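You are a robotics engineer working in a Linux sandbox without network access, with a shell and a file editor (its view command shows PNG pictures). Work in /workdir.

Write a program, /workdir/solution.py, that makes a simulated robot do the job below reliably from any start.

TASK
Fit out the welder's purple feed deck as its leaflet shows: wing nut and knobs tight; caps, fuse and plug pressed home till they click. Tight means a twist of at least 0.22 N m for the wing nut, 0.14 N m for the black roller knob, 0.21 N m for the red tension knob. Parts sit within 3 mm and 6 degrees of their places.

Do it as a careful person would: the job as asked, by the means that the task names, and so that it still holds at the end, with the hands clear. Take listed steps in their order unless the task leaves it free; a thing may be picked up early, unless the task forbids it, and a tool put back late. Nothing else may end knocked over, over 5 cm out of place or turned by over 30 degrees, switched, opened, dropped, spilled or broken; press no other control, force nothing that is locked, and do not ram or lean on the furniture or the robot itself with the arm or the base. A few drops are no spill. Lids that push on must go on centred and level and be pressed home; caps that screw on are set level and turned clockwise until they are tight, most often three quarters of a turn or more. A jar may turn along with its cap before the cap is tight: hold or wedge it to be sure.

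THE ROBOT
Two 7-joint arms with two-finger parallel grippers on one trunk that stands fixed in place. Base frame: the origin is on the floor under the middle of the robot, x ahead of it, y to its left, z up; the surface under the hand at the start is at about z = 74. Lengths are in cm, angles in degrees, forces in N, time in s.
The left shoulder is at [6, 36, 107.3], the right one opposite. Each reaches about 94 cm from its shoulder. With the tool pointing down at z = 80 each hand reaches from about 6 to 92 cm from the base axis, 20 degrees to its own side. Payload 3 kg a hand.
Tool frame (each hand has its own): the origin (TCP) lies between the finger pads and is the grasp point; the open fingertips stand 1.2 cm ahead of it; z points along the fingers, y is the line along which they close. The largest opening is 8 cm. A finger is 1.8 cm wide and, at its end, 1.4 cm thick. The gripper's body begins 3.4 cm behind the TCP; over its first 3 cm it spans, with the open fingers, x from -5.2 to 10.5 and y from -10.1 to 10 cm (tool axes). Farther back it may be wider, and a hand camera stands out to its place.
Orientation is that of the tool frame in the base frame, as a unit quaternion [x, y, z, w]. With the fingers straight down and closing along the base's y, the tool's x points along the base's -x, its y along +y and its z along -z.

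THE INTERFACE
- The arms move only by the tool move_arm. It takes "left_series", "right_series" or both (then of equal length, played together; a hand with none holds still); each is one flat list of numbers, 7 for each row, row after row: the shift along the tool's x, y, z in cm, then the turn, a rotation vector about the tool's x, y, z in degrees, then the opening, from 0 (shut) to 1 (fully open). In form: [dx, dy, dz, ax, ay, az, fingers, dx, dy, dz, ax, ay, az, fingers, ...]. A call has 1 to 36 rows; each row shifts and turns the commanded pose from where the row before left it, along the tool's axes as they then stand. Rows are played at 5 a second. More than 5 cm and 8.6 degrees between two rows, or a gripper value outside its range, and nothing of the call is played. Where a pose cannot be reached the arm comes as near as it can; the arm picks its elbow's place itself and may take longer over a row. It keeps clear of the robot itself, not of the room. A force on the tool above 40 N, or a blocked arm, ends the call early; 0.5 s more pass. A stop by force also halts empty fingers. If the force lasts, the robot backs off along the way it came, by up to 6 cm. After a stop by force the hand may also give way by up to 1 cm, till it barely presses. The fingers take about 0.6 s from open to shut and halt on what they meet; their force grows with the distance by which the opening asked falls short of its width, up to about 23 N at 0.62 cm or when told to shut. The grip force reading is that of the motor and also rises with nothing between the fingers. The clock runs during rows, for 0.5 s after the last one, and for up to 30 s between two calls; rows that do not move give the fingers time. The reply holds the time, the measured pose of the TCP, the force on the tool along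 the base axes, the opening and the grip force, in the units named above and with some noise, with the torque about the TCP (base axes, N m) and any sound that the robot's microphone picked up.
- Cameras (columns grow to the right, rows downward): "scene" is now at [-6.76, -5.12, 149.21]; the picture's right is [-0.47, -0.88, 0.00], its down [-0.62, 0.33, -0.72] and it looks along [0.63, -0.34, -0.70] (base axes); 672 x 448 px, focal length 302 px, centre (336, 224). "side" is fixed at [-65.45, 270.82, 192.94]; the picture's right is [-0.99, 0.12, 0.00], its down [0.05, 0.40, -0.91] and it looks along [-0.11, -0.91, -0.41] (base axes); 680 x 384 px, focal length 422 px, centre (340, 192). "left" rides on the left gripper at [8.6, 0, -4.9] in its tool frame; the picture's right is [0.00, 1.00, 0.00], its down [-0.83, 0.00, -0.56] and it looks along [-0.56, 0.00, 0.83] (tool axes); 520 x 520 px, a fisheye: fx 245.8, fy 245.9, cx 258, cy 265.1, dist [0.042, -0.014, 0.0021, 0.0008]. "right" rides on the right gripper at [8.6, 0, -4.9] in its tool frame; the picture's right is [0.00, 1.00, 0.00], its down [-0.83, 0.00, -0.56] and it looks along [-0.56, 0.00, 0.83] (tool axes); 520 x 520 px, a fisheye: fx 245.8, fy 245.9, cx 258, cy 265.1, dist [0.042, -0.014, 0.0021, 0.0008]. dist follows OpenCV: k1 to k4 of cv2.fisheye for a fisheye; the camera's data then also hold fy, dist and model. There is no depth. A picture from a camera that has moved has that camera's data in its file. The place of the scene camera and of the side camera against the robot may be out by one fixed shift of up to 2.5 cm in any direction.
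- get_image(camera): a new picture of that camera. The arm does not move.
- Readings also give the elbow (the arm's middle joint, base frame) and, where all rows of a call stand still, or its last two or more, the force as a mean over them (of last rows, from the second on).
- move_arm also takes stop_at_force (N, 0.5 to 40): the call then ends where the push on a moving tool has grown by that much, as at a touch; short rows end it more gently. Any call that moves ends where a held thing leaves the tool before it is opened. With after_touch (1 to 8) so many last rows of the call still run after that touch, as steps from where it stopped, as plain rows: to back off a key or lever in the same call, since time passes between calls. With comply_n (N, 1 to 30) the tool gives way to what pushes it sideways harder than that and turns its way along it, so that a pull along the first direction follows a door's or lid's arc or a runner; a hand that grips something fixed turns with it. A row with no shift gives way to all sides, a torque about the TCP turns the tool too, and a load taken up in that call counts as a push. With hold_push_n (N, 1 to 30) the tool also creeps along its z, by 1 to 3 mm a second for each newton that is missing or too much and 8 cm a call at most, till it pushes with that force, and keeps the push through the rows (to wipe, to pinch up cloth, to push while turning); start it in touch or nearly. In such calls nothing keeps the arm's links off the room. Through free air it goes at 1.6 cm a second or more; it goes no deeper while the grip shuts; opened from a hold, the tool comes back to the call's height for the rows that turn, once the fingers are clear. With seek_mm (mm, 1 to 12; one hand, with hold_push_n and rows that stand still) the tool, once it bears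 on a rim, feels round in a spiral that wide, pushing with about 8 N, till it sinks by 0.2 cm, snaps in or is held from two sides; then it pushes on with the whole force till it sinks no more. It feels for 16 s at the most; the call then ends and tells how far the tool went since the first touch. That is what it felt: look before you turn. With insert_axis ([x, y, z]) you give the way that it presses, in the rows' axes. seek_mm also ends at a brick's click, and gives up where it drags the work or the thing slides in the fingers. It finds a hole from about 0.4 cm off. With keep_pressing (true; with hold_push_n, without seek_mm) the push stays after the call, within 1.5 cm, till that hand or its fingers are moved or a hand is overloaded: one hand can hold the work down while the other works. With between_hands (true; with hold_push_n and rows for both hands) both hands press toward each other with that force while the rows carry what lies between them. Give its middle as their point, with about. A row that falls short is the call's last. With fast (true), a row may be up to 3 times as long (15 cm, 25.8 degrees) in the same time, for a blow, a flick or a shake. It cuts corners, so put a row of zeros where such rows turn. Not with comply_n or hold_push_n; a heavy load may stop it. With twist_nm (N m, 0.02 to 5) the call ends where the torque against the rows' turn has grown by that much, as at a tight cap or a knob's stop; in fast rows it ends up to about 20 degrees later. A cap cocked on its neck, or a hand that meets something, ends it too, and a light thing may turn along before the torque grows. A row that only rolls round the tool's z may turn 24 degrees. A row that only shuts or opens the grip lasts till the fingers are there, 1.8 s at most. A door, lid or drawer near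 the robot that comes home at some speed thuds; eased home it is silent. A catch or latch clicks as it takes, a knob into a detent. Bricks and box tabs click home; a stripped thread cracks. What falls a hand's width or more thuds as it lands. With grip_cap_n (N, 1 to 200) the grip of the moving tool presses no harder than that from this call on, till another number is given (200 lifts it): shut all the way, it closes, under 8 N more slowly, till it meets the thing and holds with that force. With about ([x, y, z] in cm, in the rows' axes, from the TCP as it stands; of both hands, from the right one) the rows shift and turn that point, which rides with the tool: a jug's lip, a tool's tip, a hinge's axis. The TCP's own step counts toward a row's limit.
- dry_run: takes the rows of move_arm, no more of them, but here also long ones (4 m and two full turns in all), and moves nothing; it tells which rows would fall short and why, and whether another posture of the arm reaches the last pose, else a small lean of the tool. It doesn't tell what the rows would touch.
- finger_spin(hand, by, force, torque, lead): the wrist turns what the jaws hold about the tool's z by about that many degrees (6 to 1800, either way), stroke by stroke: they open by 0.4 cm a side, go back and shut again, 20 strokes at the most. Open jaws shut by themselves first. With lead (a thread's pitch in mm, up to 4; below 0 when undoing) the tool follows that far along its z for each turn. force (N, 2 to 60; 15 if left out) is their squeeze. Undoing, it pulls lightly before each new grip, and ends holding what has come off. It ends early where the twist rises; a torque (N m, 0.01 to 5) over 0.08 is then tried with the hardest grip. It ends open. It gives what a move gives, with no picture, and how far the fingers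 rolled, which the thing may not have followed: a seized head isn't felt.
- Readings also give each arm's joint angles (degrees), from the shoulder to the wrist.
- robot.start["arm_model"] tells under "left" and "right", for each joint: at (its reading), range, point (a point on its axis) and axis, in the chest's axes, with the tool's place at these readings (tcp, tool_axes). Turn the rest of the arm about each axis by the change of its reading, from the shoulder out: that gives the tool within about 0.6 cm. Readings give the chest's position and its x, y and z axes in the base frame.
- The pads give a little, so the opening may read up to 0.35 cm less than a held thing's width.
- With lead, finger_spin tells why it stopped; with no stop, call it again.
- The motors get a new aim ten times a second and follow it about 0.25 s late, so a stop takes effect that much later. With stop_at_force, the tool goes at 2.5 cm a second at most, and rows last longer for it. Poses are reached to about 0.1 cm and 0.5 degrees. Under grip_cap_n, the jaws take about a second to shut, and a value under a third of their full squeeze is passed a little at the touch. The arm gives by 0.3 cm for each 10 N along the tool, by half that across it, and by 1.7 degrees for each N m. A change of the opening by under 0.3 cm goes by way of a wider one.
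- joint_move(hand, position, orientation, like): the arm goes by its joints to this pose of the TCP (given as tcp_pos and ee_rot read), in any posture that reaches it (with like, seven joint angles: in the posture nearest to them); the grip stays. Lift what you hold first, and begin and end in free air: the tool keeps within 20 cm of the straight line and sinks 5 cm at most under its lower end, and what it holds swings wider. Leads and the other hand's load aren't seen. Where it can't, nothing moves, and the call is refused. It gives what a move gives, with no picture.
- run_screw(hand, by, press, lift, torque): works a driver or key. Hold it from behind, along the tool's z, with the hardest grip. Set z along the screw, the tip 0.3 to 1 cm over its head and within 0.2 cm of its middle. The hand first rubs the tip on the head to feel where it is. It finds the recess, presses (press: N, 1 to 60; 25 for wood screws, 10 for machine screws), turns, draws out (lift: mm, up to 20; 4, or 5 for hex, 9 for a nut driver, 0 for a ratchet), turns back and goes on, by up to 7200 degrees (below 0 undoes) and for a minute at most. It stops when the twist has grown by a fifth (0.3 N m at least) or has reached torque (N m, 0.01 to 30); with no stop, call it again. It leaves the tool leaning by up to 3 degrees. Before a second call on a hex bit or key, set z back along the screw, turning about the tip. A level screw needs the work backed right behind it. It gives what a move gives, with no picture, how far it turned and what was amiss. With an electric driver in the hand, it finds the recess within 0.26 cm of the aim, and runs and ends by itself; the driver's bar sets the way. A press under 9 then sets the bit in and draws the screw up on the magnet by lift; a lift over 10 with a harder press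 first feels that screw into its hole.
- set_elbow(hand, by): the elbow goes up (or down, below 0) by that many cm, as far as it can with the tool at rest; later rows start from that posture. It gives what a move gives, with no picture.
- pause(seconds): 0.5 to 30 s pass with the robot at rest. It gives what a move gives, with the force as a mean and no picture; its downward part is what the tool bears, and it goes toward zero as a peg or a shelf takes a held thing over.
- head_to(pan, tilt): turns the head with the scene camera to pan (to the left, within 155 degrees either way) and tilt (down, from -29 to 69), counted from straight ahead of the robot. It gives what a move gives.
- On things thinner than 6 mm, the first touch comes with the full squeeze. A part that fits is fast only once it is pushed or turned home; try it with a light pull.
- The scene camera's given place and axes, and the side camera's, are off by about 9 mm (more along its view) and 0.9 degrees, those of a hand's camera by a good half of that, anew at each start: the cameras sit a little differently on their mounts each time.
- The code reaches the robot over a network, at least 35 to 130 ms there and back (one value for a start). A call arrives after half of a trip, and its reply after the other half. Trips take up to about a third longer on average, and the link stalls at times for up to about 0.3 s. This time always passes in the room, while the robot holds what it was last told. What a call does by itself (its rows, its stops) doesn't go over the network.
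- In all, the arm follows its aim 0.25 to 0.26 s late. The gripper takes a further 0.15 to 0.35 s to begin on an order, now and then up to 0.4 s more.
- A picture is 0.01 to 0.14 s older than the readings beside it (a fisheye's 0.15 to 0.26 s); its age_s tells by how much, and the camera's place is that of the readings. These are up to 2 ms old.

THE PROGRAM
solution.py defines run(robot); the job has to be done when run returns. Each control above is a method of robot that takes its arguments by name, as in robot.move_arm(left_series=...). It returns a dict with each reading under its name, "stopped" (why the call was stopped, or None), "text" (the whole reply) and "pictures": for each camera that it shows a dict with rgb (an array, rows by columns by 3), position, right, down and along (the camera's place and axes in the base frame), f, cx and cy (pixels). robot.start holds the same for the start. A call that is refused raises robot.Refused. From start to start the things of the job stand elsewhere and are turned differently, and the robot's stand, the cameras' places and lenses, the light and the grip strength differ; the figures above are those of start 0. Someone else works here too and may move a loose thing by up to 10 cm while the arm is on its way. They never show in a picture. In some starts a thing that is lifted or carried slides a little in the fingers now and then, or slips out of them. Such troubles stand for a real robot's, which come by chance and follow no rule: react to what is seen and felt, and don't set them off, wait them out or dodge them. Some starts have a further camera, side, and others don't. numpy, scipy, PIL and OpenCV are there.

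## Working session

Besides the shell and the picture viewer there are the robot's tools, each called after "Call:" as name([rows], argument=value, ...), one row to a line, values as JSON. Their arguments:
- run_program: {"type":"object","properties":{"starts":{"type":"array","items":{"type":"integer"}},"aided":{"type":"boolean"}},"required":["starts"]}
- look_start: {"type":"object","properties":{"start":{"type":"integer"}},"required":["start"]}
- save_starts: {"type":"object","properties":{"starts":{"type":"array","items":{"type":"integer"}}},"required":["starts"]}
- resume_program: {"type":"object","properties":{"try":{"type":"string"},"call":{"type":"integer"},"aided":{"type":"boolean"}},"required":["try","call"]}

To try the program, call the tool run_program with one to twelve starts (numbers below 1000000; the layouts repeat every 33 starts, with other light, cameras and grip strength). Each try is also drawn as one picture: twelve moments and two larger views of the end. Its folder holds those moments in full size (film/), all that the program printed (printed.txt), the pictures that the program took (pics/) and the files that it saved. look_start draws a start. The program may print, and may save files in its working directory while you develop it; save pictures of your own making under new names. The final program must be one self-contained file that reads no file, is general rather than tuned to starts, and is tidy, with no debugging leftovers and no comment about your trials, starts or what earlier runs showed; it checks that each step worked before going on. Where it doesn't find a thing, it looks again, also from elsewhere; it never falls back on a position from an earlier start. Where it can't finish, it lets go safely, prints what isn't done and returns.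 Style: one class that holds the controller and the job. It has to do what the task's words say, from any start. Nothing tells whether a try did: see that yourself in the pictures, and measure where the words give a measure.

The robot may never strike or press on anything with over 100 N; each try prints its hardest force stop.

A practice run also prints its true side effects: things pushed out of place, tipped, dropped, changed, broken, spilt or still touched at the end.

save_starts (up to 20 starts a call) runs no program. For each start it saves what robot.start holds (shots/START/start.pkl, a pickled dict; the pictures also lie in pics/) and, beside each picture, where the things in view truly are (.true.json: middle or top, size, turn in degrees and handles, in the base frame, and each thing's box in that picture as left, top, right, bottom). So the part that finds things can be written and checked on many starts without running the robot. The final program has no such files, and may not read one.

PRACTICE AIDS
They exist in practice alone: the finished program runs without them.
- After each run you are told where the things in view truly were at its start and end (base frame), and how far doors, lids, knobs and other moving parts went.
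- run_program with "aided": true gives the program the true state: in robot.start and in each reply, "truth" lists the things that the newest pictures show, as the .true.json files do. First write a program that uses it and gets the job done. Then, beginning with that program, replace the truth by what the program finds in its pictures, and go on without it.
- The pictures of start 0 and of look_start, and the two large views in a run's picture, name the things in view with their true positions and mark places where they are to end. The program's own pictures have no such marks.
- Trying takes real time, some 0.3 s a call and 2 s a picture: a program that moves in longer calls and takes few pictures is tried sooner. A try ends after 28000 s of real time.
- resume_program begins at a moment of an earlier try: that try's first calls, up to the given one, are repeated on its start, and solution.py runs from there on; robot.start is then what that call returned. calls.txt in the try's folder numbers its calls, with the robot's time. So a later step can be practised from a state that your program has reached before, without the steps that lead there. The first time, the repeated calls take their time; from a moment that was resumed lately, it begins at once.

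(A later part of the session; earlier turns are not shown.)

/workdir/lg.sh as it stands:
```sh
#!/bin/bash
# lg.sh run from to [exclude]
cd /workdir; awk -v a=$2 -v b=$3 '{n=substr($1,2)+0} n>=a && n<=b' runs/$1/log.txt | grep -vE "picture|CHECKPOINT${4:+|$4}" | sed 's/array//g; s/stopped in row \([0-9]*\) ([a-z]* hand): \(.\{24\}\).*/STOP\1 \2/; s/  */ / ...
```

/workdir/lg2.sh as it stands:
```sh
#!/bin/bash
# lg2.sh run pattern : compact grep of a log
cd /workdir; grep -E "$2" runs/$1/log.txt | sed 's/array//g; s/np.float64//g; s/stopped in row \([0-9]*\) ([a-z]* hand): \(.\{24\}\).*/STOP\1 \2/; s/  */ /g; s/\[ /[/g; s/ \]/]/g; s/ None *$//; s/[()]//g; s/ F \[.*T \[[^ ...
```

```bash
cd /workdir && cat src/40_vision.py src/55_looking.py
```

```text
# ---- Seeing. ----

def make_view(picture, tool, opening, mount, offset=np.zeros(3)):
    nominal = shift(*picture["position"] + offset)
    nominal[:3, :3] = Rotation.from_matrix(np.array([picture[axis] for axis in ("right", "down", "along")]).T).as_matrix()
    lens = {"dist": picture["dist"], "focal": np.array([picture["f"], picture["fy"]]),
            "centre": np.array([picture["cx"], picture["cy"]])}
    rgb = np.ascontiguousarray(picture["rgb"])
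    jaws = [tool @ turn(z=angle) @ shift(y=opening / 2) for angle in (0, 180)]
    return {"rgb": rgb, "soft": cv2.GaussianBlur(rgb.astype(np.float32), (0, 0), 0.6), "lens": lens,
            "nominal": nominal, "camera": nominal @ nudge(mount), "tool": tool,
            "covers": [(GRIPPER_SOLIDS, tool), *((FINGER_SOLIDS, jaw) for jaw in jaws)]}


def in_sight(view, points, covers=()):
    """Which points lie in the picture and behind neither the hand nor one of the covers (solids, pose)."""
    pixels = project(view["lens"], view["camera"], points)
    seen = ((pixels > 3) & (pixels < len(view["rgb"]) - 4)).all(1) & (np.hypot(*(pixels - view["lens"]["centre"]).T) < 267)
    for solids, pose in (*view["covers"], *covers):
        if seen.any():
            seen[seen] = ~hidden(solids, pose, view["camera"][:3, 3], points[seen], margin=0.0)
    return seen


def drawn_edges(view, solids, pose, covers):
    """The points, in the thing's frame, of its edges that are in sight; their pixels and directions in the picture."""
    edges = visible_edges(solids, pose, view["camera"][:3, 3])
    edges = edges[in_sight(view, carry(pose, edges[:, :3]), covers)]
    pixels, ahead = (project(view["lens"], view["camera"], carry(pose, edges[:, :3] + step * edges[:, 3:])) for step in (0, 0.01))
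    return edges[:, :3], pixels, unit(ahead - pixels)


def find_edges(view, pixels, along, reach):
    """For each pixel of a model's edge: the edge's normal, how far off the picture has it, and a weight."""
    normals = np.c_[along[:, 1], -along[:, 0]]
    step = 0.25 if reach < 5 else 0.5
    half = int(0.5 / step)
    offsets = np.arange(-reach - 1, reach + 1.01, step)
    line = pixels[:, None] + offsets[:, None] * normals[:, None]
    profile = sum(sample(view["soft"], line + k * along[:, None]) for k in (-1, 0, 1)) / 3
    slope = np.linalg.norm(profile[:, 2 * half:] - profile[:, :-2 * half], axis=2)
    offsets, inner = offsets[half:-half], slope[:, 1:-1]
    merit = np.sqrt(inner) * np.exp(-0.5 * (offsets[1:-1] / (0.6 * reach)) ** 2) \
        * ((inner >= slope[:, :-2]) & (inner > slope[:, 2:]))
    best = merit.argmax(1) + 1
    before, peak, after = (slope[np.arange(len(best)), best + k] for k in (-1, 0, 1))
    found = offsets[best] + step * np.clip(0.5 * (before - after) / np.minimum(before - 2 * peak + after, -1e-6), -1, 1)
    return normals, found, np.minimum(peak / 20, 1) * ((merit.max(1) > 0) & (peak > 4))


def fit_edges(solids, pose, views, spread, reaches, covers=(), mount=None, axes=None):
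    """Moves a thing till its edges lie on those of the pictures.

    spread tells how uncertain the pose is, along and about its own axes or those of the pose axes. With mount,
    the camera's seat on the hand is fitted too, in place. Returns the pose and the share of the edges that match.
    """
    axes = pose if axes is None else axes
    start, within, moved = pose, inverse(axes) @ pose, np.zeros(6)
    stiffness = 1 / np.square(np.r_[spread, [] if mount is None else [0.8] * 3 + [0.9] * 3] + 1e-6)
    steps = 1e-3 * np.eye(6)
    share = 0.0
    for reach in reaches:
        rates, misses, weights = [], [], []
        for view in views:
            points, pixels, along = drawn_edges(view, solids, pose, covers)
            if len(points) < 3:
                continue
            normals, miss, weight = find_edges(view, pixels, along, reach)
            trials = [(view["camera"], carry(axes @ nudge(moved + step) @ within, points)) for step in steps]
            if mount is not None:
                trials += [(view["nominal"] @ nudge(mount + step), carry(pose, points)) for step in steps]
            rates.append(np.transpose([((project(view["lens"], *trial) - pixels) * normals).sum(1) / 1e-3
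                                       for trial in trials]))
            misses.append(miss)
            weights.append(weight)
        if not rates:
            return start, 0.0
        rate, miss, weight = np.vstack(rates), np.concatenate(misses), np.concatenate(weights)
        so_far = moved if mount is None else np.r_[moved, mount]
        change = np.zeros(len(so_far))
        for _ in range(6):
            trust = weight / (1 + ((miss - rate @ change) / (0.25 * reach)) ** 2) / max(1.0, reach / 1.5) ** 2
            change = np.linalg.solve(rate.T @ (rate * trust[:, None]) + np.diag(stiffness),
                                     rate.T @ (trust * miss) - stiffness * so_far)
        moved += change[:6]
        pose = axes @ nudge(moved) @ within
        if mount is not None:
            mount += change[6:]
            for view in views:
                view["camera"] = view["nominal"] @ nudge(mount)
        share = np.mean((np.abs(miss - rate @ change) < 0.8) & (weight > 0))
    return pose, share


def ground_grid(pose, length, width, cell):
    """Points of a patch in the pose's x-y plane; rows run along x, columns along y."""
    xs, ys = (np.arange(-size / 2, size / 2 + 1e-6, cell) for size in (length, width))
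    return carry(pose, np.stack([*np.meshgrid(xs, ys, indexing="ij"), np.zeros((len(xs), len(ys)))], -1))


def unwarp(view, points, covers=()):
    """The colours at an array of points, and which of them are in sight."""
    seen = in_sight(view, points.reshape(-1, 3), covers).reshape(points.shape[:-1])
    return sample(view["soft"], project(view["lens"], view["camera"], points)), seen


def spot_deck(view):
    """The pose of the deck, by its pale top, dark plates and purple sides; None if the picture does not show it."""
    cell, best = 0.5, (None, -1.0)
    patch = ground_grid(np.eye(4), 21, 33, cell)
    flat = patch.reshape(-1, 3)
    top, dark = (clearance(solids, shift(z=-height), flat).reshape(patch.shape[:2]) < 0
                 for solids, height in ((DECK[:1], 2.0), (DECK[2:4], 4.6)))
    front = (patch[..., 0] < -8.3) & (np.abs(patch[..., 1]) < 14)
    pattern = np.dstack([np.where(dark, -1.0, np.where(top, 1.0, -0.3)), front * 2.0]).astype(np.float32)
    for yaw in range(-30, 31, 5):
        plane = shift(65, -20, TABLE + DECK_TOP + 0.4) @ turn(z=yaw)
        points = ground_grid(plane, 80, 110, cell)
        colours, seen = unwarp(view, points)
        logs = np.log(colours + 4)
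        light = logs.mean(2)
        purple = np.minimum(logs[..., 0], logs[..., 2]) - logs[..., 1]
        image = np.dstack([light - np.median(light[seen]), 4 * np.clip(purple, 0, 0.4)]) * seen[..., None]
        scores = cv2.matchTemplate(image.astype(np.float32), pattern, cv2.TM_CCOEFF_NORMED)
        row, column = np.unravel_index(np.nan_to_num(scores).argmax(), scores.shape)
        if scores[row, column] > best[1]:
            middle = points[row + pattern.shape[0] // 2, column + pattern.shape[1] // 2]
            best = shift(*middle[:2], TABLE) @ turn(z=yaw), scores[row, column]
    deck, share = fit_edges(DECK, best[0], [view], [2, 2, 0.5, 0.5, 0.5, 5], (10, 6, 4, 3, 2, 2))
    return shift(*deck[:2, 3], TABLE) @ turn(z=yaw_of(deck)) if best[1] > 0.4 and share > 0.5 else None


def log_colours(colours):
    """Brightness and two measures of hue that do not change with it."""
    logs = np.log(np.asarray(colours, np.float32) + 4)
    return np.stack([logs.mean(-1), logs[..., 0] - logs[..., 1], logs[..., 1] - logs[..., 2]], -1)


def balance(views, deck):
    """The hue of the deck's pale top and of the table round it, as this camera shows them."""
    hues = []
    for patch in (ground_grid(deck @ shift(0, 6, DECK_TOP), 14, 12, 1.0), ground_grid(deck @ shift(-17, -8), 14, 44, 1.0)):
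        found = [unwarp(view, patch, [(DECK[4:6], deck)]) for view in views]
        hues.append(np.median(log_colours(np.vstack([colours[seen] for colours, seen in found])), 0)[1:])
    return hues


def brownness(view, points, covers=()):
    """How much the picture looks like the table at these points (1; grey is 0), NaN out of sight."""
    colours, seen = unwarp(view, points, covers)
    white, brown = view["balance"]
    share = (log_colours(colours)[..., 1:] - white) @ (brown - white) / np.sum((brown - white) ** 2)
    return np.where(seen, np.clip(share, 0, 1), np.nan)


def known_mean(values, axis, least=1):
    """Mean of the values that are not NaN; NaN where fewer than least are."""
    count = np.sum(~np.isnan(values), axis)
    return np.where(count >= least, np.nansum(values, axis) / np.maximum(count, 1), np.nan)


def table_edge(views, start, breadth):
    """How far along the x of the start pose the table ends; None if it is not seen to."""
    cell, length = 0.2, 60.0
    points = ground_grid(start @ shift(length / 2), length, breadth, cell)[:, ::5]
    brown = known_mean(np.array([brownness(view, points) for view in views]), 0)
    profile = known_mean(brown, 1, least=4)
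    reach = int(2.0 / cell)
    drop = known_mean(np.array([profile[reach - k:len(profile) - reach - k] - profile[reach + k:len(profile) - reach + k]
                                for k in range(1, reach + 1)]), 0, least=reach)
    if not (drop > 0.3).any():
        return None
    return (np.nanargmax(drop) + reach) * cell


def spot_leaflets(views, deck):
    """Poses of the leaflets behind the deck, by the outline that their pale sheets have against the table."""
    across = np.linspace(-20, 20, 21)
    board = LEAFLET[0]["frame"]
    inner = [[0.8, y, 0] for y in across] + [[x, y, 0] for x in (1.5, 3, 4.5, 6, 7.5) for y in (-20.2, 20.2)]
    outer = [[-1.2, y, 0] for y in across] + [[x, y, 0] for x in (0, 1, 2, 3, 4) for y in (-22.6, 22.6)]
    points = np.vstack([carry(board, inner), outer])
    cell = 1.0
    places = ground_grid(deck @ shift(24, 30), 24, 120, cell)
    maps = {}
    best = np.full(places.shape[:2], -1.0), np.zeros(places.shape[:2])
    for height in set(np.round(points[:, 2])):
        field = ground_grid(deck @ shift(24, 30, height), 44, 170, 0.5)
        maps[height] = known_mean(np.array([brownness(view, field, [(DECK[1:3], deck)]) for view in views]), 0).astype(np.float32)
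    local = carry(inverse(deck), places)
    for yaw in range(-14, 15, 2):
        offsets = carry(turn(z=yaw), points)
        brown = np.array([sample(maps[round(z)], np.stack([local[..., 1] + y + 55, local[..., 0] + x - 2], -1) * 2)
                          for x, y, z in offsets])
        contrast = np.nan_to_num(brown[len(inner):] - brown[:len(inner)], nan=0.25)
        score = (contrast[:len(across)].mean(0) + contrast[len(across):].mean(0)) / 2
        best = np.maximum(score, best[0]), np.where(score > best[0], yaw, best[1])
    found = []
    for _ in range(2):
        row, column = np.unravel_index(best[0].argmax(), best[0].shape)
        found.append((deck @ shift(*local[row, column]) @ turn(z=best[1][row, column]), best[0][row, column]))
        best[0][:, max(0, column - 40):column + 40] = -1
    return found

    # ---- Looking ----

    def look(self, hand):
        self.play(hand, [], rest=1)
        picture = self.robot.get_image(camera=hand)["pictures"][hand]
        view = make_view(picture, self.pose(hand), self.width(hand), self.mount[hand], self.offset[hand])
        view["balance"] = self.balance[hand]
        self.note(view=view, hand=hand)  #dev
        return view

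    def vague(self):
        """The things whose true shapes are not known."""
        return [name for name in self.things if name.startswith(("unseen", "clutter"))]

    def covers(self, point, but=(), reach=25.0):
        """The things near a point, which may hide it."""
        but = (*but, "table", "wall", *self.vague())
        return [(thing["solids"], thing["pose"]) for name, thing in self.things.items()
                if name not in but and np.linalg.norm(np.clip(point, thing["low"], thing["high"]) - point) < reach]

    def look_at(self, hand, point, distance, steep=90.0, unlike=()):
        """A picture of a point, as nearly as may be that steep; None if the hand finds no place for one.
        It keeps away from the places of the pictures in unlike."""
        seen_at = CAMERA + distance * unit([-0.2, 0, 1])
        covers = [([piece for piece in solids if clearance([piece], pose, point[None])[0] > 0.3], pose)
                  for solids, pose in self.covers(point)]
        options = []
        for turned, lean in itertools.product(range(0, 360, 30), range(-48, 49, 12)):
            tool = facing(point, seen_at, turned, lean)
            eye = carry(tool, CAMERA)
            toward = unit(eye - point)
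            cost = abs(np.degrees(np.arcsin(toward[2])) - steep) + abs(wrap(turned)) / 6 + sum(
                100 * max(0.0, 0.6 - np.linalg.norm(toward - unit(view["camera"][:3, 3] - point))) for view in unlike)
            reach = np.linalg.norm(wrist_reach(self.chain[hand], tool))
            if 30 < reach < REACH:
                options.append((cost + 2 * max(0.0, abs(reach - 56) - 16), tool, eye))
        for _, tool, eye in sorted(options, key=lambda option: option[0])[:70]:
            if self.room(hand, tool) > 1.5 and not any(hidden(*cover, eye, point[None])[0] for cover in covers) \
                    and not self.has_failed(tool) and self.go(hand, tool):
                return self.look(hand)
        return None

    # ---- Getting to know the table ----

    def find_deck(self):
        """Places the deck roughly. Returns a first picture from each hand."""
        views = {hand: self.look(hand) for hand in HANDS}
        self.things.clear()
        self.add_thing("table", [solid(rectangle(110, 300), -5, 0, drawn="")], shift(75, 0, TABLE))
        self.add_thing("unseen", [solid(rectangle(110, 300), 0, 17, drawn="")], shift(75, 0, TABLE))
        for position in (None, (45, 15, 112), (55, 25, 108), (38, 30, 112)):
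            if position is not None:
                for hand in HANDS:
                    if self.go(hand, tool_pose(np.multiply(position, [1, SIDE[hand], 1]))):
                        views[hand] = self.look(hand)
            for view in views.values():
                deck = spot_deck(view)
                if deck is not None:
                    self.add_thing("deck", DECK, deck)
                    return views
        raise Trouble("the feed deck is not to be seen")

    def on_deck(self, *position):
        return self.things["deck"]["pose"] @ shift(*position)

    def map_room(self, views, margin):
        """Notes the wall at the table's right edge and the leaflets behind the deck."""
        deck = self.on_deck()
        start = deck @ turn(z=-90) @ shift(20, -5)
        edge = table_edge(views, start, 50)
        if edge is not None:
            self.add_thing("wall", [solid(rectangle(20, 300, 10), -TABLE, 150, drawn="")], start @ shift(edge + 0.5 - margin))
        for index, (pose, score) in enumerate(spot_leaflets(views, deck)):
            self.things.pop(f"leaflet {index}", None)
            if score > 0.45:
                if not margin:
                    pose = fit_edges(LEAFLET, pose, views, [1, 1, 0, 0, 0, 2], (6, 4, 3, 2), [(DECK, deck)])[0]
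                self.add_thing(f"leaflet {index}", LEAFLET, pose @ shift(-margin))
            self.note("leaflet", pose[:2, 3] - deck[:2, 3], yaw_of(pose), score, "edge", edge)  #dev

    def calibrate(self, hand, views, shots):
        """Fits the camera's seat on the hand to pictures of the deck from all sides. The right hand's pictures
        place the deck; the left arm's readings are then shifted to agree with them."""
        deck, share = self.on_deck(), 0.0
        for shot in (None, *shots):
            if shot is not None:
                place, yaw, lean = shot
                tool = self.on_deck() @ tool_pose(place, yaw, lean)
                inward = unit((self.chain[hand]["points"][0] - tool[:3, 3]) * [1, 1, 0])
                if not any(self.go(hand, shift(*(back * inward + 0.4 * back * UP)) @ tool) for back in range(0, 21, 4)):
                    continue
                views.append(self.look(hand))
            reaches = (14, 10, 6, 4, 3, 2) if len(views) < 4 else (6, 4, 3, 2, 1.5)
            start, spread = (deck, [1.5, 1.5, 0.02, 0, 0, 2]) if hand == "right" else (self.on_deck(), [0.1, 0.1, 0.02, 0, 0, 0])
            deck, share = fit_edges(DECK, shift(*start[:2, 3], TABLE) @ turn(z=yaw_of(start)), views, spread, reaches,
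                                    mount=self.mount[hand])
            if hand == "right":
                self.add_thing("deck", DECK, deck)
            self.note("mount", hand, self.mount[hand], deck[:3, 3], yaw_of(deck), share)  #dev
        if share < 0.55 or len(views) < 4:
            raise Trouble(f"the {hand} camera's pictures do not fit the deck")
        correction = (self.on_deck() - deck)[:3, 3]
        self.offset[hand] = self.offset[hand] + correction
        self.aim[hand] = shift(*correction) @ self.aim[hand]
        for view in views:
            view["camera"] = shift(*correction) @ view["camera"]
        self.balance[hand] = balance(views, self.on_deck())
        for view in views:
            view["balance"] = self.balance[hand]

    def survey(self):
        """Calibrates both cameras and takes pictures of the whole work place."""
        first = self.find_deck()
        for view in first.values():
            view["balance"] = balance([view], self.on_deck())
        self.map_room(list(first.values()), margin=2.0)
        self.add_thing("unseen", [solid(rectangle(110, 300), 0, 10.6, drawn="")], shift(75, 0, TABLE))
        views = []
        for hand, shots, spots in (
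                ("right", [((0, 0, 19), 0, 20), *(((-1, -6, 14), yaw, 0) for yaw in (-90, 0, 90, 180))],
                 [(-21, 0), (-20, -25), (2, -27), (23, -27), (15, -9), (15, 7)]),
                ("left", [((0, 6, 19), yaw, 0) for yaw in (-90, 0, 90, 180)] + [((0, 5, 18), -40, 30)],
                 [(-20, 24), (-4, 27), (15, 26)])):
            taken = [first[hand]]
            self.calibrate(hand, taken, shots)
            for spot in spots:
                taken.append(self.look_at(hand, self.on_deck(*spot, 0.5)[:3, 3], 23))
            views += [view for view in taken if view is not None]
        self.map_room(views, margin=0.0)
        return views
```

```bash
cd /workdir && ./lg.sh 032_start7 750 1000 | grep -v "over \[" | cut -c1-150 | head -60; grep -E "^\[(71[0-9]|72[0-4])\]" runs/032_start7/replies.txt | cut -c1-300
```

```text
[753] 1220.8 down True height 1.07 of 0.70 | at [2.65 -12.48 9.76] yaw 134.82 F [2.1 2.4 0.2] T [0.09 0.01 0.02] w 2.65 30.60 STOP2 the force on the t
[761] 1227.5 down True height 1.02 of 0.70 | at [2.76 -12.6 9.71] yaw 134.97 F [0.8 0.8 0.7] T [0.06 0.01 -0.03] w 2.65 30.90 STOP3 the force on the t
[771] 1235.8 down True height 1.05 of 0.70 | at [2.83 -12.6 9.74] yaw 134.82 F [-3.7 2.3 -0.4] T [0.04 0.07 -0.02] w 2.65 30.70 STOP3 the force on the
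[781] 1243.8 down True height 1.08 of 0.70 | at [3. -12.61 9.77] yaw 134.97 F [-3.8 0.7 0.8] T [0.02 0.05 -0.02] w 2.66 30.80 STOP2 the force on the t
[786] 1248.1 down True height 1.08 of 0.70 | at [2.99 -12.58 9.77] yaw 134.87 F [-1.2 -0.5 0.8] T [-0.01 0.01 -0.01] w 2.66 30.70 STOP3 the force on t
[796] 1256.3 down True height 1.11 of 0.70 | at [2.78 -12.4 9.8] yaw 134.72 F [-1. -1.5 0.5] T [-0.02 0.03 0.01] w 2.66 30.90 STOP3 the force on the t
[801] 1260.8 down True height 1.11 of 0.70 | at [2.77 -12.41 9.8] yaw 134.97 F [-0.3 -1.3 0.3] T [0.03 0.07 -0.02] w 2.66 30.90 STOP3 the force on the
[811] 1268.9 down True height 1.12 of 0.70 | at [2.69 -12.37 9.81] yaw 134.82 F [1.4 0.2 1.1] T [0.03 0.03 0.02] w 2.65 31.30 STOP3 the force on the t
[821] 1277.0 down True height 1.15 of 0.70 | at [2.67 -12.4 9.84] yaw 134.97 F [1.2 0.4 0.7] T [0.05 0.05 -0.01] w 2.65 31.20 STOP3 the force on the t
[826] 1281.3 down True height 1.10 of 0.70 | at [2.67 -12.43 9.79] yaw 134.72 F [1. 0.7 -0.1] T [0.03 -0.01 0.01] w 2.65 30.90 STOP3 the force on the 
[836] 1289.6 down True height 1.07 of 0.70 | at [2.72 -12.57 9.76] yaw 134.97 F [1.5 1.6 0.4] T [0.07 -0.01 0.01] w 2.65 30.60 STOP3 the force on the 
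[843] 1295.6 down True height 1.07 of 0.70 | at [2.77 -12.62 9.76] yaw 135.23 F [0.9 1.4 -0.2] T [0.03 -0.02 -0.03] w 2.68 31.30 STOP3 the force on th
[853] 1303.8 down True height 1.08 of 0.70 | at [2.9 -12.67 9.77] yaw 134.57 F [-1.2 0.9 0.] T [0.01 0.04 -0.02] w 2.65 30.50 STOP3 the force on the t
[863] 1312.0 down True height 1.08 of 0.70 | at [2.92 -12.65 9.77] yaw 134.82 F [-0.4 0.3 1.2] T [0.01 0.01 0.] w 2.65 31.10 STOP3 the force on the to
[873] 1320.2 down True height 1.05 of 0.70 | at [3. -12.61 9.74] yaw 134.97 F [-2.6 0.1 0.6] T [0.01 0.06 0.] w 2.65 31.10 STOP3 the force on the tool
[874] 1320.9 TROUBLE the red knob does not go onto its place
[875] 1322.3 SET DOWN red knob tilt 0.00
[878] 1329.1 hold red knob moved [-0.02 0.01 0.22] [-0.05 -0.21 0.] share 0.59 true-held (([0.13, 0.05, -0.3]), 2)
[891] 1350.7 SEARCH red knob [-22.98 27.37 0.99] 19 0.78 (0, (([0.09, 0.04, 0.]), 0)) (([-22.87, 27.39, -0.01]), -106.0, 0)
[891] 1350.7 TAKE red knob right lean 0 yaw -0.01 opening 4.00 turns False
[898] 1364.2 refit red knob [-22.91 27.36 -0.01] moved 0.06 yaw -0.01 share 0.92 miss (([0.04, 0.02, 0.]), 0)
[902] 1371.4 shut [0.02 -0. -0.1] | at [-22.89 27.37 2.38] yaw 0.00 F [0.07 0.05 0.11] T [0.01 0.01 0.01] w 2.69 31.30
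[904] 1372.2 hold red knob moved [-0.01 -0.01 0.02] [0. 0. -0.] share 0.83 true-held (([0.03, 0.01, -0.]), 0)
[906] 1379.8 seating 0.00 134.99
[908] 1380.6 hold red knob moved [0.01 0.01 -0.09] [-0.03 0.28 0.] share 0.62 true-held (([0.03, 0.03, -0.04]), 0)
[908] 1380.6 deck seen off [-0.05 0.01] -0.21 0.68
[915] 1387.4 down True height 0.88 of 0.70 | at [2.79 -12.48 9.39] yaw 134.97 F [-0.9 0.1 -0.9] T [-0.02 0.04 -0.02] w 2.69 31.50 STOP4 the force on t
[916] 1390.9 first stroke | at [2.77 -12.53 9.33] yaw -45.28 F [-2.9 -1.5 2.2] T [-0.03 -0.14 0.] w 2.69 30.70
[917] 1392.7 pull | at [2.77 -12.53 9.33] yaw -45.39 F [1.03 -2.86 -9.57] T [-0.02 -0.1 -0.03] w 2.69 30.90
[923] 1403.1 stroke 1 | at [2.79 -12.55 9.15] yaw -45.54 F [-1.2 -3.1 0.1] T [-0.07 0.04 -0.01] w 2.66 30.80
[927] 1411.5 stroke 2 | at [2.8 -12.57 9.12] yaw -45.65 F [-1. -3.6 0.5] T [-0.01 -0.02 -0.01] w 2.65 30.40
[933] 1421.4 stroke 3 | at [2.77 -12.54 8.95] yaw -45.18 F [-1.4 -2.5 -0.5] T [0. -0.04 0.01] w 2.66 31.00
[937] 1429.7 stroke 4 | at [2.78 -12.53 8.93] yaw -45.18 F [-2.4 -2.1 1.2] T [-0.03 -0.01 0.] w 2.65 31.60
[942] 1438.8 stroke 5 | at [2.78 -12.56 8.89] yaw -45.03 F [0. 1.3 -0.1] T [0.03 -0.04 0.] w 2.65 30.90
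[947] 1447.9 stroke 6 | at [2.79 -12.53 8.82] yaw -45.13 F [0.3 0.5 0.6] T [0. 0.01 -0.03] w 2.66 31.20
[952] 1457.0 stroke 7 | at [2.77 -12.52 8.68] yaw -45.18 F [-4. 2.3 -0.9] T [0.01 -0.07 -0.07] w 2.69 31.00
[957] 1466.5 stroke 8 | at [2.76 -12.53 8.72] yaw -44.56 F [-0.8 1.7 0.1] T [0. -0.03 -0.03] w 2.66 31.00
[961] 1474.8 stroke 9 | at [2.75 -12.51 8.68] yaw -45.54 F [-3.8 0.5 -0.3] T [-0.04 -0.08 -0.02] w 2.67 31.40
[966] 1484.0 stroke 10 | at [2.8 -12.57 8.55] yaw -45.39 F [3.3 -1.1 0.] T [0.05 0.01 0.02] w 2.68 30.80
[971] 1493.2 stroke 11 | at [2.73 -12.49 8.5] yaw -44.92 F [-4.1 0.2 0.8] T [0.04 -0.04 0.] w 2.69 30.90
[976] 1500.8 twist 29.43 | at [2.79 -12.57 8.54] yaw 106.42 F [-0.24 0.14 0.98] T [-0.04 0.15 0.21] w 2.68 31.10
[977] 1501.9 twist 33.43 | at [2.78 -12.57 8.54] yaw 102.34 F [-0.19 -0.4 1.01] T [0.05 0.28 0.13] w 2.68 31.00
[978] 1503.1 twist 37.43 | at [2.78 -12.57 8.53] yaw 98.60 F [-0.35 -0.11 0.4] T [0.07 -0.05 0.28] w 2.68 31.00
[979] 1504.4 twist 41.43 | at [2.77 -12.57 8.53] yaw 94.78 F [-0.34 0. 0.97] T [-0.03 -0.26 0.21] w 2.68 31.40
[980] 1505.6 twist 45.43 | at [2.77 -12.56 8.53] yaw 90.65 F [-0.05 0.08 0.42] T [0. -0.32 0.31] w 2.68 31.90
[981] 1506.8 twist 49.43 | at [2.76 -12.57 8.53] yaw 86.19 F [-0.07 0.06 0.4] T [-0.05 -0.28 0.27] w 2.68 30.80
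[982] 1508.0 twist 53.43 | at [2.76 -12.56 8.53] yaw 82.62 F [0.06 0.06 0.38] T [-0.03 -0.08 0.32] w 2.71 31.40
[983] 1509.1 twist 57.43 | at [2.76 -12.56 8.53] yaw 78.55 F [-0.17 0.38 0.78] T [0. 0.1 0.23] w 2.73 30.60
[984] 1510.3 twist 61.43 | at [2.73 -12.59 8.52] yaw 74.15 F [-0.11 -0.38 0.76] T [0.02 -0.21 0.09] w 2.73 31.10
[985] 1511.6 twist 65.43 | at [2.73 -12.59 8.52] yaw 70.30 F [-0.03 0.07 0.48] T [-0.02 0.13 0.12] w 2.70 31.30
[986] 1512.8 twist 69.43 | at [2.71 -12.63 8.51] yaw 65.76 F [-1. -0.3 0.64] T [-0.06 -0.02 -0.05] w 2.69 30.70
[988] 1514.9 twist 77.79 | at [2.78 -12.52 8.52] yaw 57.64 F [0.27 0.03 0.06] T [0.03 -0.05 0.32] w 2.65 31.20
[989] 1516.0 twist 81.79 | at [2.78 -12.51 8.52] yaw 53.59 F [1.27 1.45 -0.11] T [-0.07 -0.12 0.35] w 2.72 31.20
[990] 1517.2 twist 85.79 | at [2.74 -12.56 8.52] yaw 49.54 F [-0.89 0.07 0.1] T [0.09 0.11 0.21] w 2.73 30.90
[991] 1518.4 twist 89.79 | at [2.76 -12.54 8.52] yaw 45.28 F [0.22 -0.19 0.24] T [-0.12 -0.08 0.17] w 2.73 30.90
[991] 1518.4 stroke 12 | at [2.76 -12.54 8.52] yaw 45.28 F [0.22 -0.19 0.24] T [-0.12 -0.08 0.17] w 2.73 30.90
[995] 1522.5 DONE red knob -0.04 0.80 (([-0.06, -0.01, -0.01]), 0)
[995] 1522.5 TAKE fuse right lean 0 yaw -56.94 opening 2.40 turns False
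[999] 1528.6 refit fuse [-13.26 -17.3 -0.01] moved 0.02 yaw 123.45 share 0.88 miss (([0. , -0.02, -0.06]), 0)
[710] move_arm {'right_series': 1} right joints allow a turn about the tool's z of: [290.0, -110.0]
[711] get_image {'camera': 'right'} 
[712] move_arm {'right_series': 3} right joints allow a turn about the tool's z of: [290.0, -110.0]
[713] move_arm {'right_series': 1} right joints allow a turn about the tool's z of: [290.0, -110.0] stops so far: 1, the hardest at 40 N stopped in row 1 (right hand): the force on the tool passed its limit at 40 N (the readings are from after the stop); the commanded pose is now the measured one
[714] move_arm {'right_series': 12, 'stop_at_force': 4} right joints allow a turn about the tool's z of: [290.0, -110.0] stops so far: 1, the hardest at 40 N stopped in row 3 (right hand): the force on the tool changed by as much as was asked; the commanded pose now lies on the row's line, as far al
[715] move_arm {'right_series': 1} right joints allow a turn about the tool's z of: [290.0, -110.0] stops so far: 1, the hardest at 40 N
[716] move_arm {'right_series': 1} right joints allow a turn about the tool's z of: [290.0, -110.0] stops so far: 1, the hardest at 40 N
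[717] move_arm {'right_series': 1} right joints allow a turn about the tool's z of: [290.0, -110.0] stops so far: 1, the hardest at 40 N
[718] move_arm {'right_series': 1} right joints allow a turn about the tool's z of: [290.0, -110.0] stops so far: 1, the hardest at 40 N
[719] move_arm {'right_series': 1} right joints allow a turn about the tool's z of: [290.0, -110.0] stops so far: 1, the hardest at 40 N
[720] move_arm {'right_series': 1} right joints allow a turn about the tool's z of: [290.0, -110.0] stops so far: 1, the hardest at 40 N
[721] move_arm {'right_series': 1} right joints allow a turn about the tool's z of: [290.0, -110.0] stops so far: 1, the hardest at 40 N
[722] move_arm {'right_series': 1} right joints allow a turn about the tool's z of: [290.0, -110.0] stops so far: 1, the hardest at 40 N
[723] move_arm {'right_series': 1} right joints allow a turn about the tool's z of: [290.0, -110.0] stops so far: 1, the hardest at 40 N
[724] move_arm {'right_series': 12, 'stop_at_force': 4} right joints allow a turn about the tool's z of: [290.0, -110.0] stops so far: 1, the hardest at 40 N stopped in row 2 (right hand): the force on the tool changed by as much as was asked; the commanded pose now lies on the row's line, as far al
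```

```bash
cd /workdir && for r in runs/03[12]*; do echo $r; awk '/TAKE red knob/{f=1} /TAKE fuse/{f=0} f' $r/log.txt | grep -E "down|over|first stroke|pull" | head -4 | sed 's/array//g; s/  */ /g' | cut -c1-130; done 2>/dev/null | head -50
```

```text
runs/031_start0
[701] 1105.5 over [0.07 0.06 1.06] | at [ 2.69 -12.47 9.74] yaw 135.33 F [ 0.3 -0.5 -0.2] T [ 0. 0. -0.02] w 2.65 23.30 None 
[702] 1106.8 down True height 0.80 of 0.70 | at [ 2.75 -12.51 9.48] yaw 135.33 F [ 0.4 -0.3 0.7] T [ 0.04 0.02 -0.02] w 2.65 23.30
[703] 1110.4 first stroke | at [ 2.75 -12.51 9.41] yaw -45.18 F [ 1.4 -1.7 3.2] T [ 0.01 0.05 -0.01] w 2.65 22.70 None 
[704] 1112.1 pull | at [ 2.75 -12.51 9.41] yaw -45.03 F [ 6.25 -2.21 -6.9 ] T [-0.02 -0.07 0.01] w 2.65 22.70 None 
runs/031_start1
[1289] 2118.7 over [0.02 0.05 1.09] | at [ 2.73 -12.44 9.79] yaw 135.08 F [ 0.8 0.6 -0.1] T [ 0.03 -0.02 -0.02] w 2.69 40.90 None 
[1290] 2120.2 down True height 0.77 of 0.70 | at [ 2.72 -12.5 9.47] yaw 135.08 F [ 1.1 1. -0.5] T [ 0.04 -0.04 0.01] w 2.69 40.90 
[1291] 2123.8 first stroke | at [ 2.78 -12.57 9.4 ] yaw -45.03 F [ 1.4 -1.2 2.9] T [ 0.04 0.07 -0.02] w 2.69 40.70 None 
[1292] 2125.6 pull | at [ 2.78 -12.57 9.4 ] yaw -44.92 F [ 6.5 -0.68 -7.14] T [ 0.06 -0.05 0. ] w 2.69 40.80 None 
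runs/031_start26
runs/031_start27
[1303] 2092.7 over [ 0.01 -0.02 1.04] | at [ 2.81 -12.48 9.69] yaw 134.72 F [-0.5 -2.2 -0.7] T [-0.06 -0.03 0. ] w 2.73 34.60 None
[1304] 2094.1 down True height 0.88 of 0.70 | at [ 2.81 -12.48 9.53] yaw 134.82 F [ 0.2 -0.4 -0.7] T [ 0.01 -0.03 -0.01] w 2.73 35
[1305] 2097.7 first stroke | at [ 2.8 -12.56 9.44] yaw -45.28 F [-2. -2.8 4.5] T [0.01 0.07 0.02] w 2.73 35.10 None 
[1306] 2099.5 pull | at [ 2.8 -12.56 9.45] yaw -45.18 F [ 2.22 -2.29 -8.9 ] T [ 0.01 -0.08 -0.01] w 2.73 35.00 None 
runs/031_start28
[952] 1430.2 over [-0.01 0.02 1.03] | at [ 2.78 -12.49 9.72] yaw 105.21 F [ 0.5 -0.3 1.1] T [ 0.03 0.03 -0.03] w 2.75 30.80 None 
[953] 1431.5 down True height 0.85 of 0.70 | at [ 2.78 -12.48 9.54] yaw 105.21 F [ 0.7 -0.3 0.3] T [-0.03 0.01 -0.01] w 2.75 31.20
[954] 1435.0 first stroke | at [ 2.78 -12.6 9.5 ] yaw -75.46 F [ 0.8 -3.2 3. ] T [-0.05 -0.22 -0.05] w 2.70 31.40 None 
[955] 1436.8 pull | at [ 2.78 -12.59 9.52] yaw -75.05 F [ 2.34 -1.75 -7.53] T [-0.02 -0.07 -0.01] w 2.70 31.20 None 
runs/031_start30
[1218] 1943.4 over [-0.03 0.03 1.07] | at [ 2.83 -12.55 9.72] yaw 135.33 F [-0.5 -0.5 0. ] T [-0.02 -0.01 0. ] w 2.68 22.20 None 
[1219] 1944.9 down True height 0.67 of 0.70 | at [ 2.83 -12.53 9.32] yaw 135.33 F [-0.6 0.5 -0.6] T [ 0.05 -0.05 0.01] w 2.68 22.2
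[1220] 1948.5 first stroke | at [ 2.75 -12.45 9.23] yaw -45.13 F [-2.2 -1.1 4.2] T [-0.07 0.06 -0.04] w 2.68 22.10 None 
[1221] 1950.2 pull | at [ 2.76 -12.45 9.23] yaw -45.18 F [-2.11 0.93 -9.45] T [ 0. -0.06 -0.02] w 2.68 22.20 None 
runs/031_start31
runs/031_start32
[725] 1285.5 over [-0.01 0.02 1.59] | at [ 0.27 -10.88 8.81] yaw 90.00 F [ 0. 5.7 25.4] T [-0.02 -0.2 0.08] w 1.27 35.00 None 
[726] 1287.4 down True height 1.28 of 1.20 | at [ 0.42 -11.02 8.5 ] yaw 90.00 F [-2.1 -0.1 3.4] T [ 0.01 0.04 -0.02] w 1.26 35.00 
[782] 1373.7 over [-0.01 -0.03 2.19] | at [ 1.6 -7.48 9.75] yaw 180.00 F [ 0.9 0. -1. ] T [-0.04 0.02 -0.02] w 0.70 34.70 None 
[783] 1378.3 down True height 0.02 of 1.80 | at [ 1.57 -7.46 7.58] yaw -180.00 F [-1.9 -0.2 1.1] T [ 0.15 0. -0.04] w 0.70 34.80 s
runs/032_start10
[613] 1003.1 over [-0.05 -0. 1.07] | at [ 2.82 -12.51 9.76] yaw 135.33 F [ 0.2 -0.4 0.6] T [ 0.02 0. -0.02] w 2.77 37.00 None 
[614] 1004.9 down True height 0.69 of 0.70 | at [ 2.78 -12.43 9.38] yaw 135.33 F [0.1 0.2 0. ] T [-0.01 0. 0.01] w 2.78 36.60 stop
[615] 1008.4 first stroke | at [ 2.82 -12.48 9.35] yaw -45.13 F [-2. -0.4 4.6] T [0.04 0.01 0.01] w 2.77 37.10 None 
[616] 1010.2 pull | at [ 2.82 -12.48 9.35] yaw -45.13 F [ 1.67 0.56 -7.36] T [ 0. -0.03 -0.03] w 2.77 37.10 None 
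runs/032_start11
[697] 1085.0 over [-0.01 0.07 1.13] | at [ 2.87 -12.55 9.78] yaw 135.23 F [ 0.4 0.1 -1. ] T [ 0. -0.04 -0.01] w 2.73 22.50 None 
[698] 1086.2 down True height 0.82 of 0.70 | at [ 2.84 -12.55 9.47] yaw 135.23 F [-0.2 0.6 -0.2] T [-0.01 0.05 0. ] w 2.72 22.70 s
[699] 1089.8 first stroke | at [ 2.76 -12.49 9.4 ] yaw -44.82 F [-4. 1. 4.2] T [ 0.03 0.01 -0.02] w 2.72 22.90 None 
[700] 1091.6 pull | at [ 2.76 -12.5 9.41] yaw -44.56 F [-0.74 3.4 -9.21] T [0.03 0. 0.06] w 2.72 23.10 None 
runs/032_start12
[637] 1104.4 over [-0.01 0.03 1.05] | at [ 2.83 -12.52 9.75] yaw 134.97 F [0.1 0.1 0.2] T [0.01 0. 0. ] w 2.71 43.80 None 
[638] 1105.6 down True height 0.90 of 0.70 | at [ 2.8 -12.54 9.6 ] yaw 134.82 F [ 0.1 0.2 -0.2] T [-0.02 0.01 0.01] w 2.71 43.40 s
[639] 1109.3 first stroke | at [ 2.7 -12.47 9.44] yaw -45.03 F [-5.3 1.3 4. ] T [-0.07 0.02 0.03] w 2.67 42.40 None 
[640] 1111.1 pull | at [ 2.7 -12.47 9.45] yaw -44.92 F [-2.34 0.97 -9.21] T [ 0.09 -0.04 -0.07] w 2.67 42.00 None 
runs/032_start2
[779] 1230.5 over [0.03 0.02 1. ] | at [ 2.79 -12.55 9.74] yaw 134.87 F [ 0.2 0.3 -0.4] T [-0.03 -0.02 0.01] w 2.73 33.10 None 
[780] 1231.8 down True height 0.83 of 0.70 | at [ 2.85 -12.57 9.57] yaw 134.87 F [ 1.2 0.4 -0.3] T [-0.01 -0.01 -0.03] w 2.71 33.2
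```

```bash
cd /workdir && ./lg2.sh 032_start8 "spool|TROUBLE|DROP|drive roller|down|SEEK" | head -70 | cut -c1-160
```

```text
[66] 111.2 FOUND spool 0.81 [0.06, 0.02, -0.05], 90
[66] 111.2 FOUND spool washer 0.82 [0.06, -0.02, 0.01], 0
[66] 111.2 FOUND drive roller 0.83 [0.05, 0.02, 0.01], 0
[87] 187.8 down False height 2.59 of 6.35 | at [0.96 8.38 9.85] yaw 14.88 w 3.76 25.30
[91] 191.8 TAKE spool right lean 0 yaw -89.97 opening 5.60 turns False
[95] 202.4 refit spool [1.87 25.5 5.56] moved 0.08 yaw 0.18 share 0.80 miss [-0.01, -0.01, -0.05], 90
[102] 211.2 hold spool moved [-0.04 -0.01 0.07] [0. -0. -0.] share 0.71 true-held [-0.03, 0. , -0.05], 90
[106] 221.3 hold spool moved [-0.11 -0.01 0.08] [0.34 -0. 0.4] share 0.28 true-held [-0.07, -2.01, -0.1], 1
[109] 225.6 DROP | at [0.6 13. 15.26] yaw 0.16 w 0.00 20.10 STOP1 the force on the tool pa
[110] 227.4 TROUBLE the spool slipped out of the fingers
[110] 227.4 CHECKPOINT lost spool110
[119] 243.8 POST spool 1.68 0.05 [0.82, 3.99, 4.01], 2.0, 90
[131] 263.6 SEARCH spool [0.68 9.26 5.] 19 0.00 False [0.82, 3.99, 4.01], 2.0, 90
[140] 281.6 SEARCH spool [-0.02 10. 5.] 19 0.74 90, [-0.01, -0. , 0.02], 90 [0.82, 3.99, 4.01], 2.0, 90
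[151] 301.3 SEARCH spool [0.83 4. 8.9] 13 0.77 90, [0.01, -0.02, -0.04], 90 [0.82, 3.99, 4.01], 2.0, 90
[151] 301.3 TAKE spool right lean 0 yaw 2.43 opening 5.60 turns False
[155] 312.1 refit spool [0.74 6.2 8.95] moved 0.02 yaw -87.62 share 0.73 miss [-0.01, -0.01, -0.04], 90
[163] 322.0 hold spool moved [0.04 -0.01 0.05] [-0. 0. 0.] share 0.62 true-held [-0.05, -0.04, -0.07], 90
[167] 328.7 hold spool moved [0.07 0. 0.02] [-0.34 0. 0.03] share 0.60 true-held [-0.04, -0.03, -0.04], 0
[170] 336.0 down False height 3.83 of 5.95 | at [2.69 11.54 12.19] yaw 0.16 w 4.40 26.40
[189] 358.4 DONE spool 0.02 0.53 [0.03, 0.09, 0.01], 0
[189] 358.4 CHECKPOINT spool
[189] 358.4 TAKE spool washer right lean 0 yaw -59.90 opening 4.80 turns False
[193] 368.5 refit spool washer [-6.5 22.07 1.31] moved 0.05 yaw 0.10 share 0.76 miss [0.06, -0.07, 0.01], 0
[199] 376.4 hold spool washer moved [-0.01 -0.02 -0.02] [0. -0. 0.] share 0.58 true-held [0.02, -0.04, 0.01], 1
[203] 383.3 hold spool washer moved [0. 0. -0.] [0.01 0.04 -0.] share 0.63 true-held [0.03, -0.02, 0.], 1
[213] 393.8 down False height 0.33 of 1.55 | at [0.03 8.05 11.84] yaw 15.29 w 3.49 25.40
[217] 397.9 DONE spool washer 0.12 0.46 [0.03, -0.01, 0.02], 0
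[217] 397.9 CHECKPOINT spool washer
[238] 426.7 down True height -0.05 of 1.15 | at [0.5 8.26 12.46] yaw 15.29 w 2.28 25.80 STOP16 the force on the tool ch
[294] 514.0 down True height 0.72 of 0.75 | at [0.51 8.27 14.86] yaw 105.11 w 1.62 25.70 STOP5 the force on the tool ch
[361] 638.3 TAKE drive roller right lean 0 yaw 1.66 opening 4.20 turns False
[365] 644.4 refit drive roller [-15.36 -15.98 0.01] moved 0.03 yaw 46.03 share 0.85 miss [0.05, -0.01, 0.01], 0
[370] 651.6 hold drive roller moved [-0.01 -0.01 -0.01] [0. -0. 0.] share 0.66 true-held [0.05, -0.06, -0.], 0
[374] 657.1 hold drive roller moved [-0. 0. 0.11] [-0. -0.19 0.] share 0.62 true-held [0.05, 0.04, -0.03], 0
[377] 661.3 down True height 0.88 of 1.05 | at [-1.16 -7.48 8.34] yaw 45.54 w 2.92 26.30 STOP8 the force on the tool ch
[378] 664.1 SEEK height 0.86 [-0.01 -0. 0.86] | at [-1.16 -7.48 8.32] yaw 45.65 w 2.93 25.70 STOP5 it sank and bears again,
[387] 672.0 down True height 1.09 of 1.05 | at [-1.08 -7.49 8.55] yaw 45.03 w 2.92 26.10 STOP6 the force on the tool ch
[397] 680.8 down True height 1.11 of 1.05 | at [-1.07 -7.35 8.57] yaw 45.54 w 2.92 26.30 STOP7 the force on the tool ch
[403] 686.7 down True height 1.02 of 1.05 | at [-1.15 -7.42 8.48] yaw 45.03 w 2.92 25.70 STOP7 the force on the tool ch
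[413] 695.9 down True height 0.98 of 1.05 | at [-1.14 -7.44 8.44] yaw 45.54 w 2.92 25.50 STOP7 the force on the tool ch
[421] 703.2 down True height 1.15 of 1.05 | at [-1.18 -7.61 8.61] yaw 45.03 w 2.92 26.80 STOP6 the force on the tool ch
[431] 711.5 down True height 1.15 of 1.05 | at [-1.14 -7.61 8.61] yaw 45.18 w 2.92 26.40 STOP4 the force on the tool ch
[438] 718.0 down True height 1.12 of 1.05 | at [-0.91 -7.46 8.58] yaw 44.92 w 2.92 26.10 STOP6 the force on the tool ch
[444] 723.7 down True height 1.14 of 1.05 | at [-0.93 -7.3 8.6] yaw 45.03 w 2.92 25.60 STOP7 the force on the tool ch
[454] 732.6 down True height 1.14 of 1.05 | at [-1.07 -7.22 8.6] yaw 45.03 w 2.92 26.00 STOP6 the force on the tool ch
[464] 741.5 down True height 1.13 of 1.05 | at [-1.24 -7.18 8.59] yaw 45.18 w 2.92 25.70 STOP6 the force on the tool ch
[474] 750.3 down True height 1.14 of 1.05 | at [-1.3 -7.34 8.6] yaw 44.92 w 2.92 26.40 STOP6 the force on the tool ch
[484] 759.1 down True height 1.14 of 1.05 | at [-1.45 -7.45 8.6] yaw 44.92 w 2.92 26.10 STOP6 the force on the tool ch
[494] 767.8 down True height 1.15 of 1.05 | at [-1.44 -7.57 8.61] yaw 44.92 w 2.92 26.00 STOP6 the force on the tool ch
[503] 775.7 down True height 1.16 of 1.05 | at [-1.35 -7.69 8.62] yaw 44.92 w 2.92 25.90 STOP5 the force on the tool ch
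[513] 784.4 down True height 1.15 of 1.05 | at [-1.25 -7.71 8.61] yaw 44.92 w 2.92 25.80 STOP6 the force on the tool ch
[520] 790.7 down True height 1.15 of 1.05 | at [-1.01 -7.75 8.61] yaw 45.18 w 2.92 26.10 STOP5 the force on the tool ch
[530] 799.6 down True height 1.16 of 1.05 | at [-0.96 -7.65 8.62] yaw 45.18 w 2.92 26.40 STOP6 the force on the tool ch
[539] 807.8 down True height 1.16 of 1.05 | at [-0.94 -7.53 8.62] yaw 45.28 w 2.92 26.40 STOP6 the force on the tool ch
[540] 808.6 TROUBLE the drive roller does not go onto its place
[541] 810.0 SET DOWN drive roller tilt 0.19
[544] 814.2 hold drive roller moved [0.01 -0. -0.04] [0. 0.42 -0.] share 0.57 true-held [0.06, 0.02, -0.01], 2
[548] 821.7 CHECKPOINT lost drive roller548
[557] 835.3 SEARCH drive roller [-22.12 32.95 1.01] 19 0.87 0, [0.08, 0.05, 0.01], 0 [-22.03, 33.03, 0.01], -54.0, 0
[557] 835.3 TAKE drive roller right lean 0 yaw 6.04 opening 4.20 turns False
[564] 850.2 refit drive roller [-22.07 32.97 0.01] moved 0.04 yaw 35.72 share 0.90 miss [0.04, 0.06, 0.01], 0
[571] 859.0 hold drive roller moved [-0.02 0. 0.02] [-0. 0. 0.] share 0.77 true-held [0. , -0.03, -0.02], 0
[575] 865.8 hold drive roller moved [0.01 -0. -0.02] [0. 0.66 -0.] share 0.76 true-held [0.01, 0.04, -0.06], 0
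[585] 877.1 down True height 0.07 of 1.05 | at [-1.17 -7.46 7.44] yaw -30.02 w 2.89 26.20 STOP15 the force on the tool ch
[589] 881.2 DONE drive roller -0.02 0.87 [0. , 0.09, 0.02], 0
[589] 881.2 CHECKPOINT drive roller
[609] 907.2 down True height 0.63 of 0.60 | at [-1.23 -7.5 9.44] yaw 105.37 w 2.45 26.40 STOP4 the force on the tool ch
[739] 1136.1 down True height 1.17 of 1.20 | at [0.39 -4.04 8.28] yaw 90.32 w 1.26 25.60 STOP8 the force on the tool ch
[740] 1142.2 SEEK height 0.02 [0.04 -0.03 0.02] | at [0.28 -4.1 7.13] yaw 89.84 w 1.26 26.50 STOP5 it sank and bears again,
```

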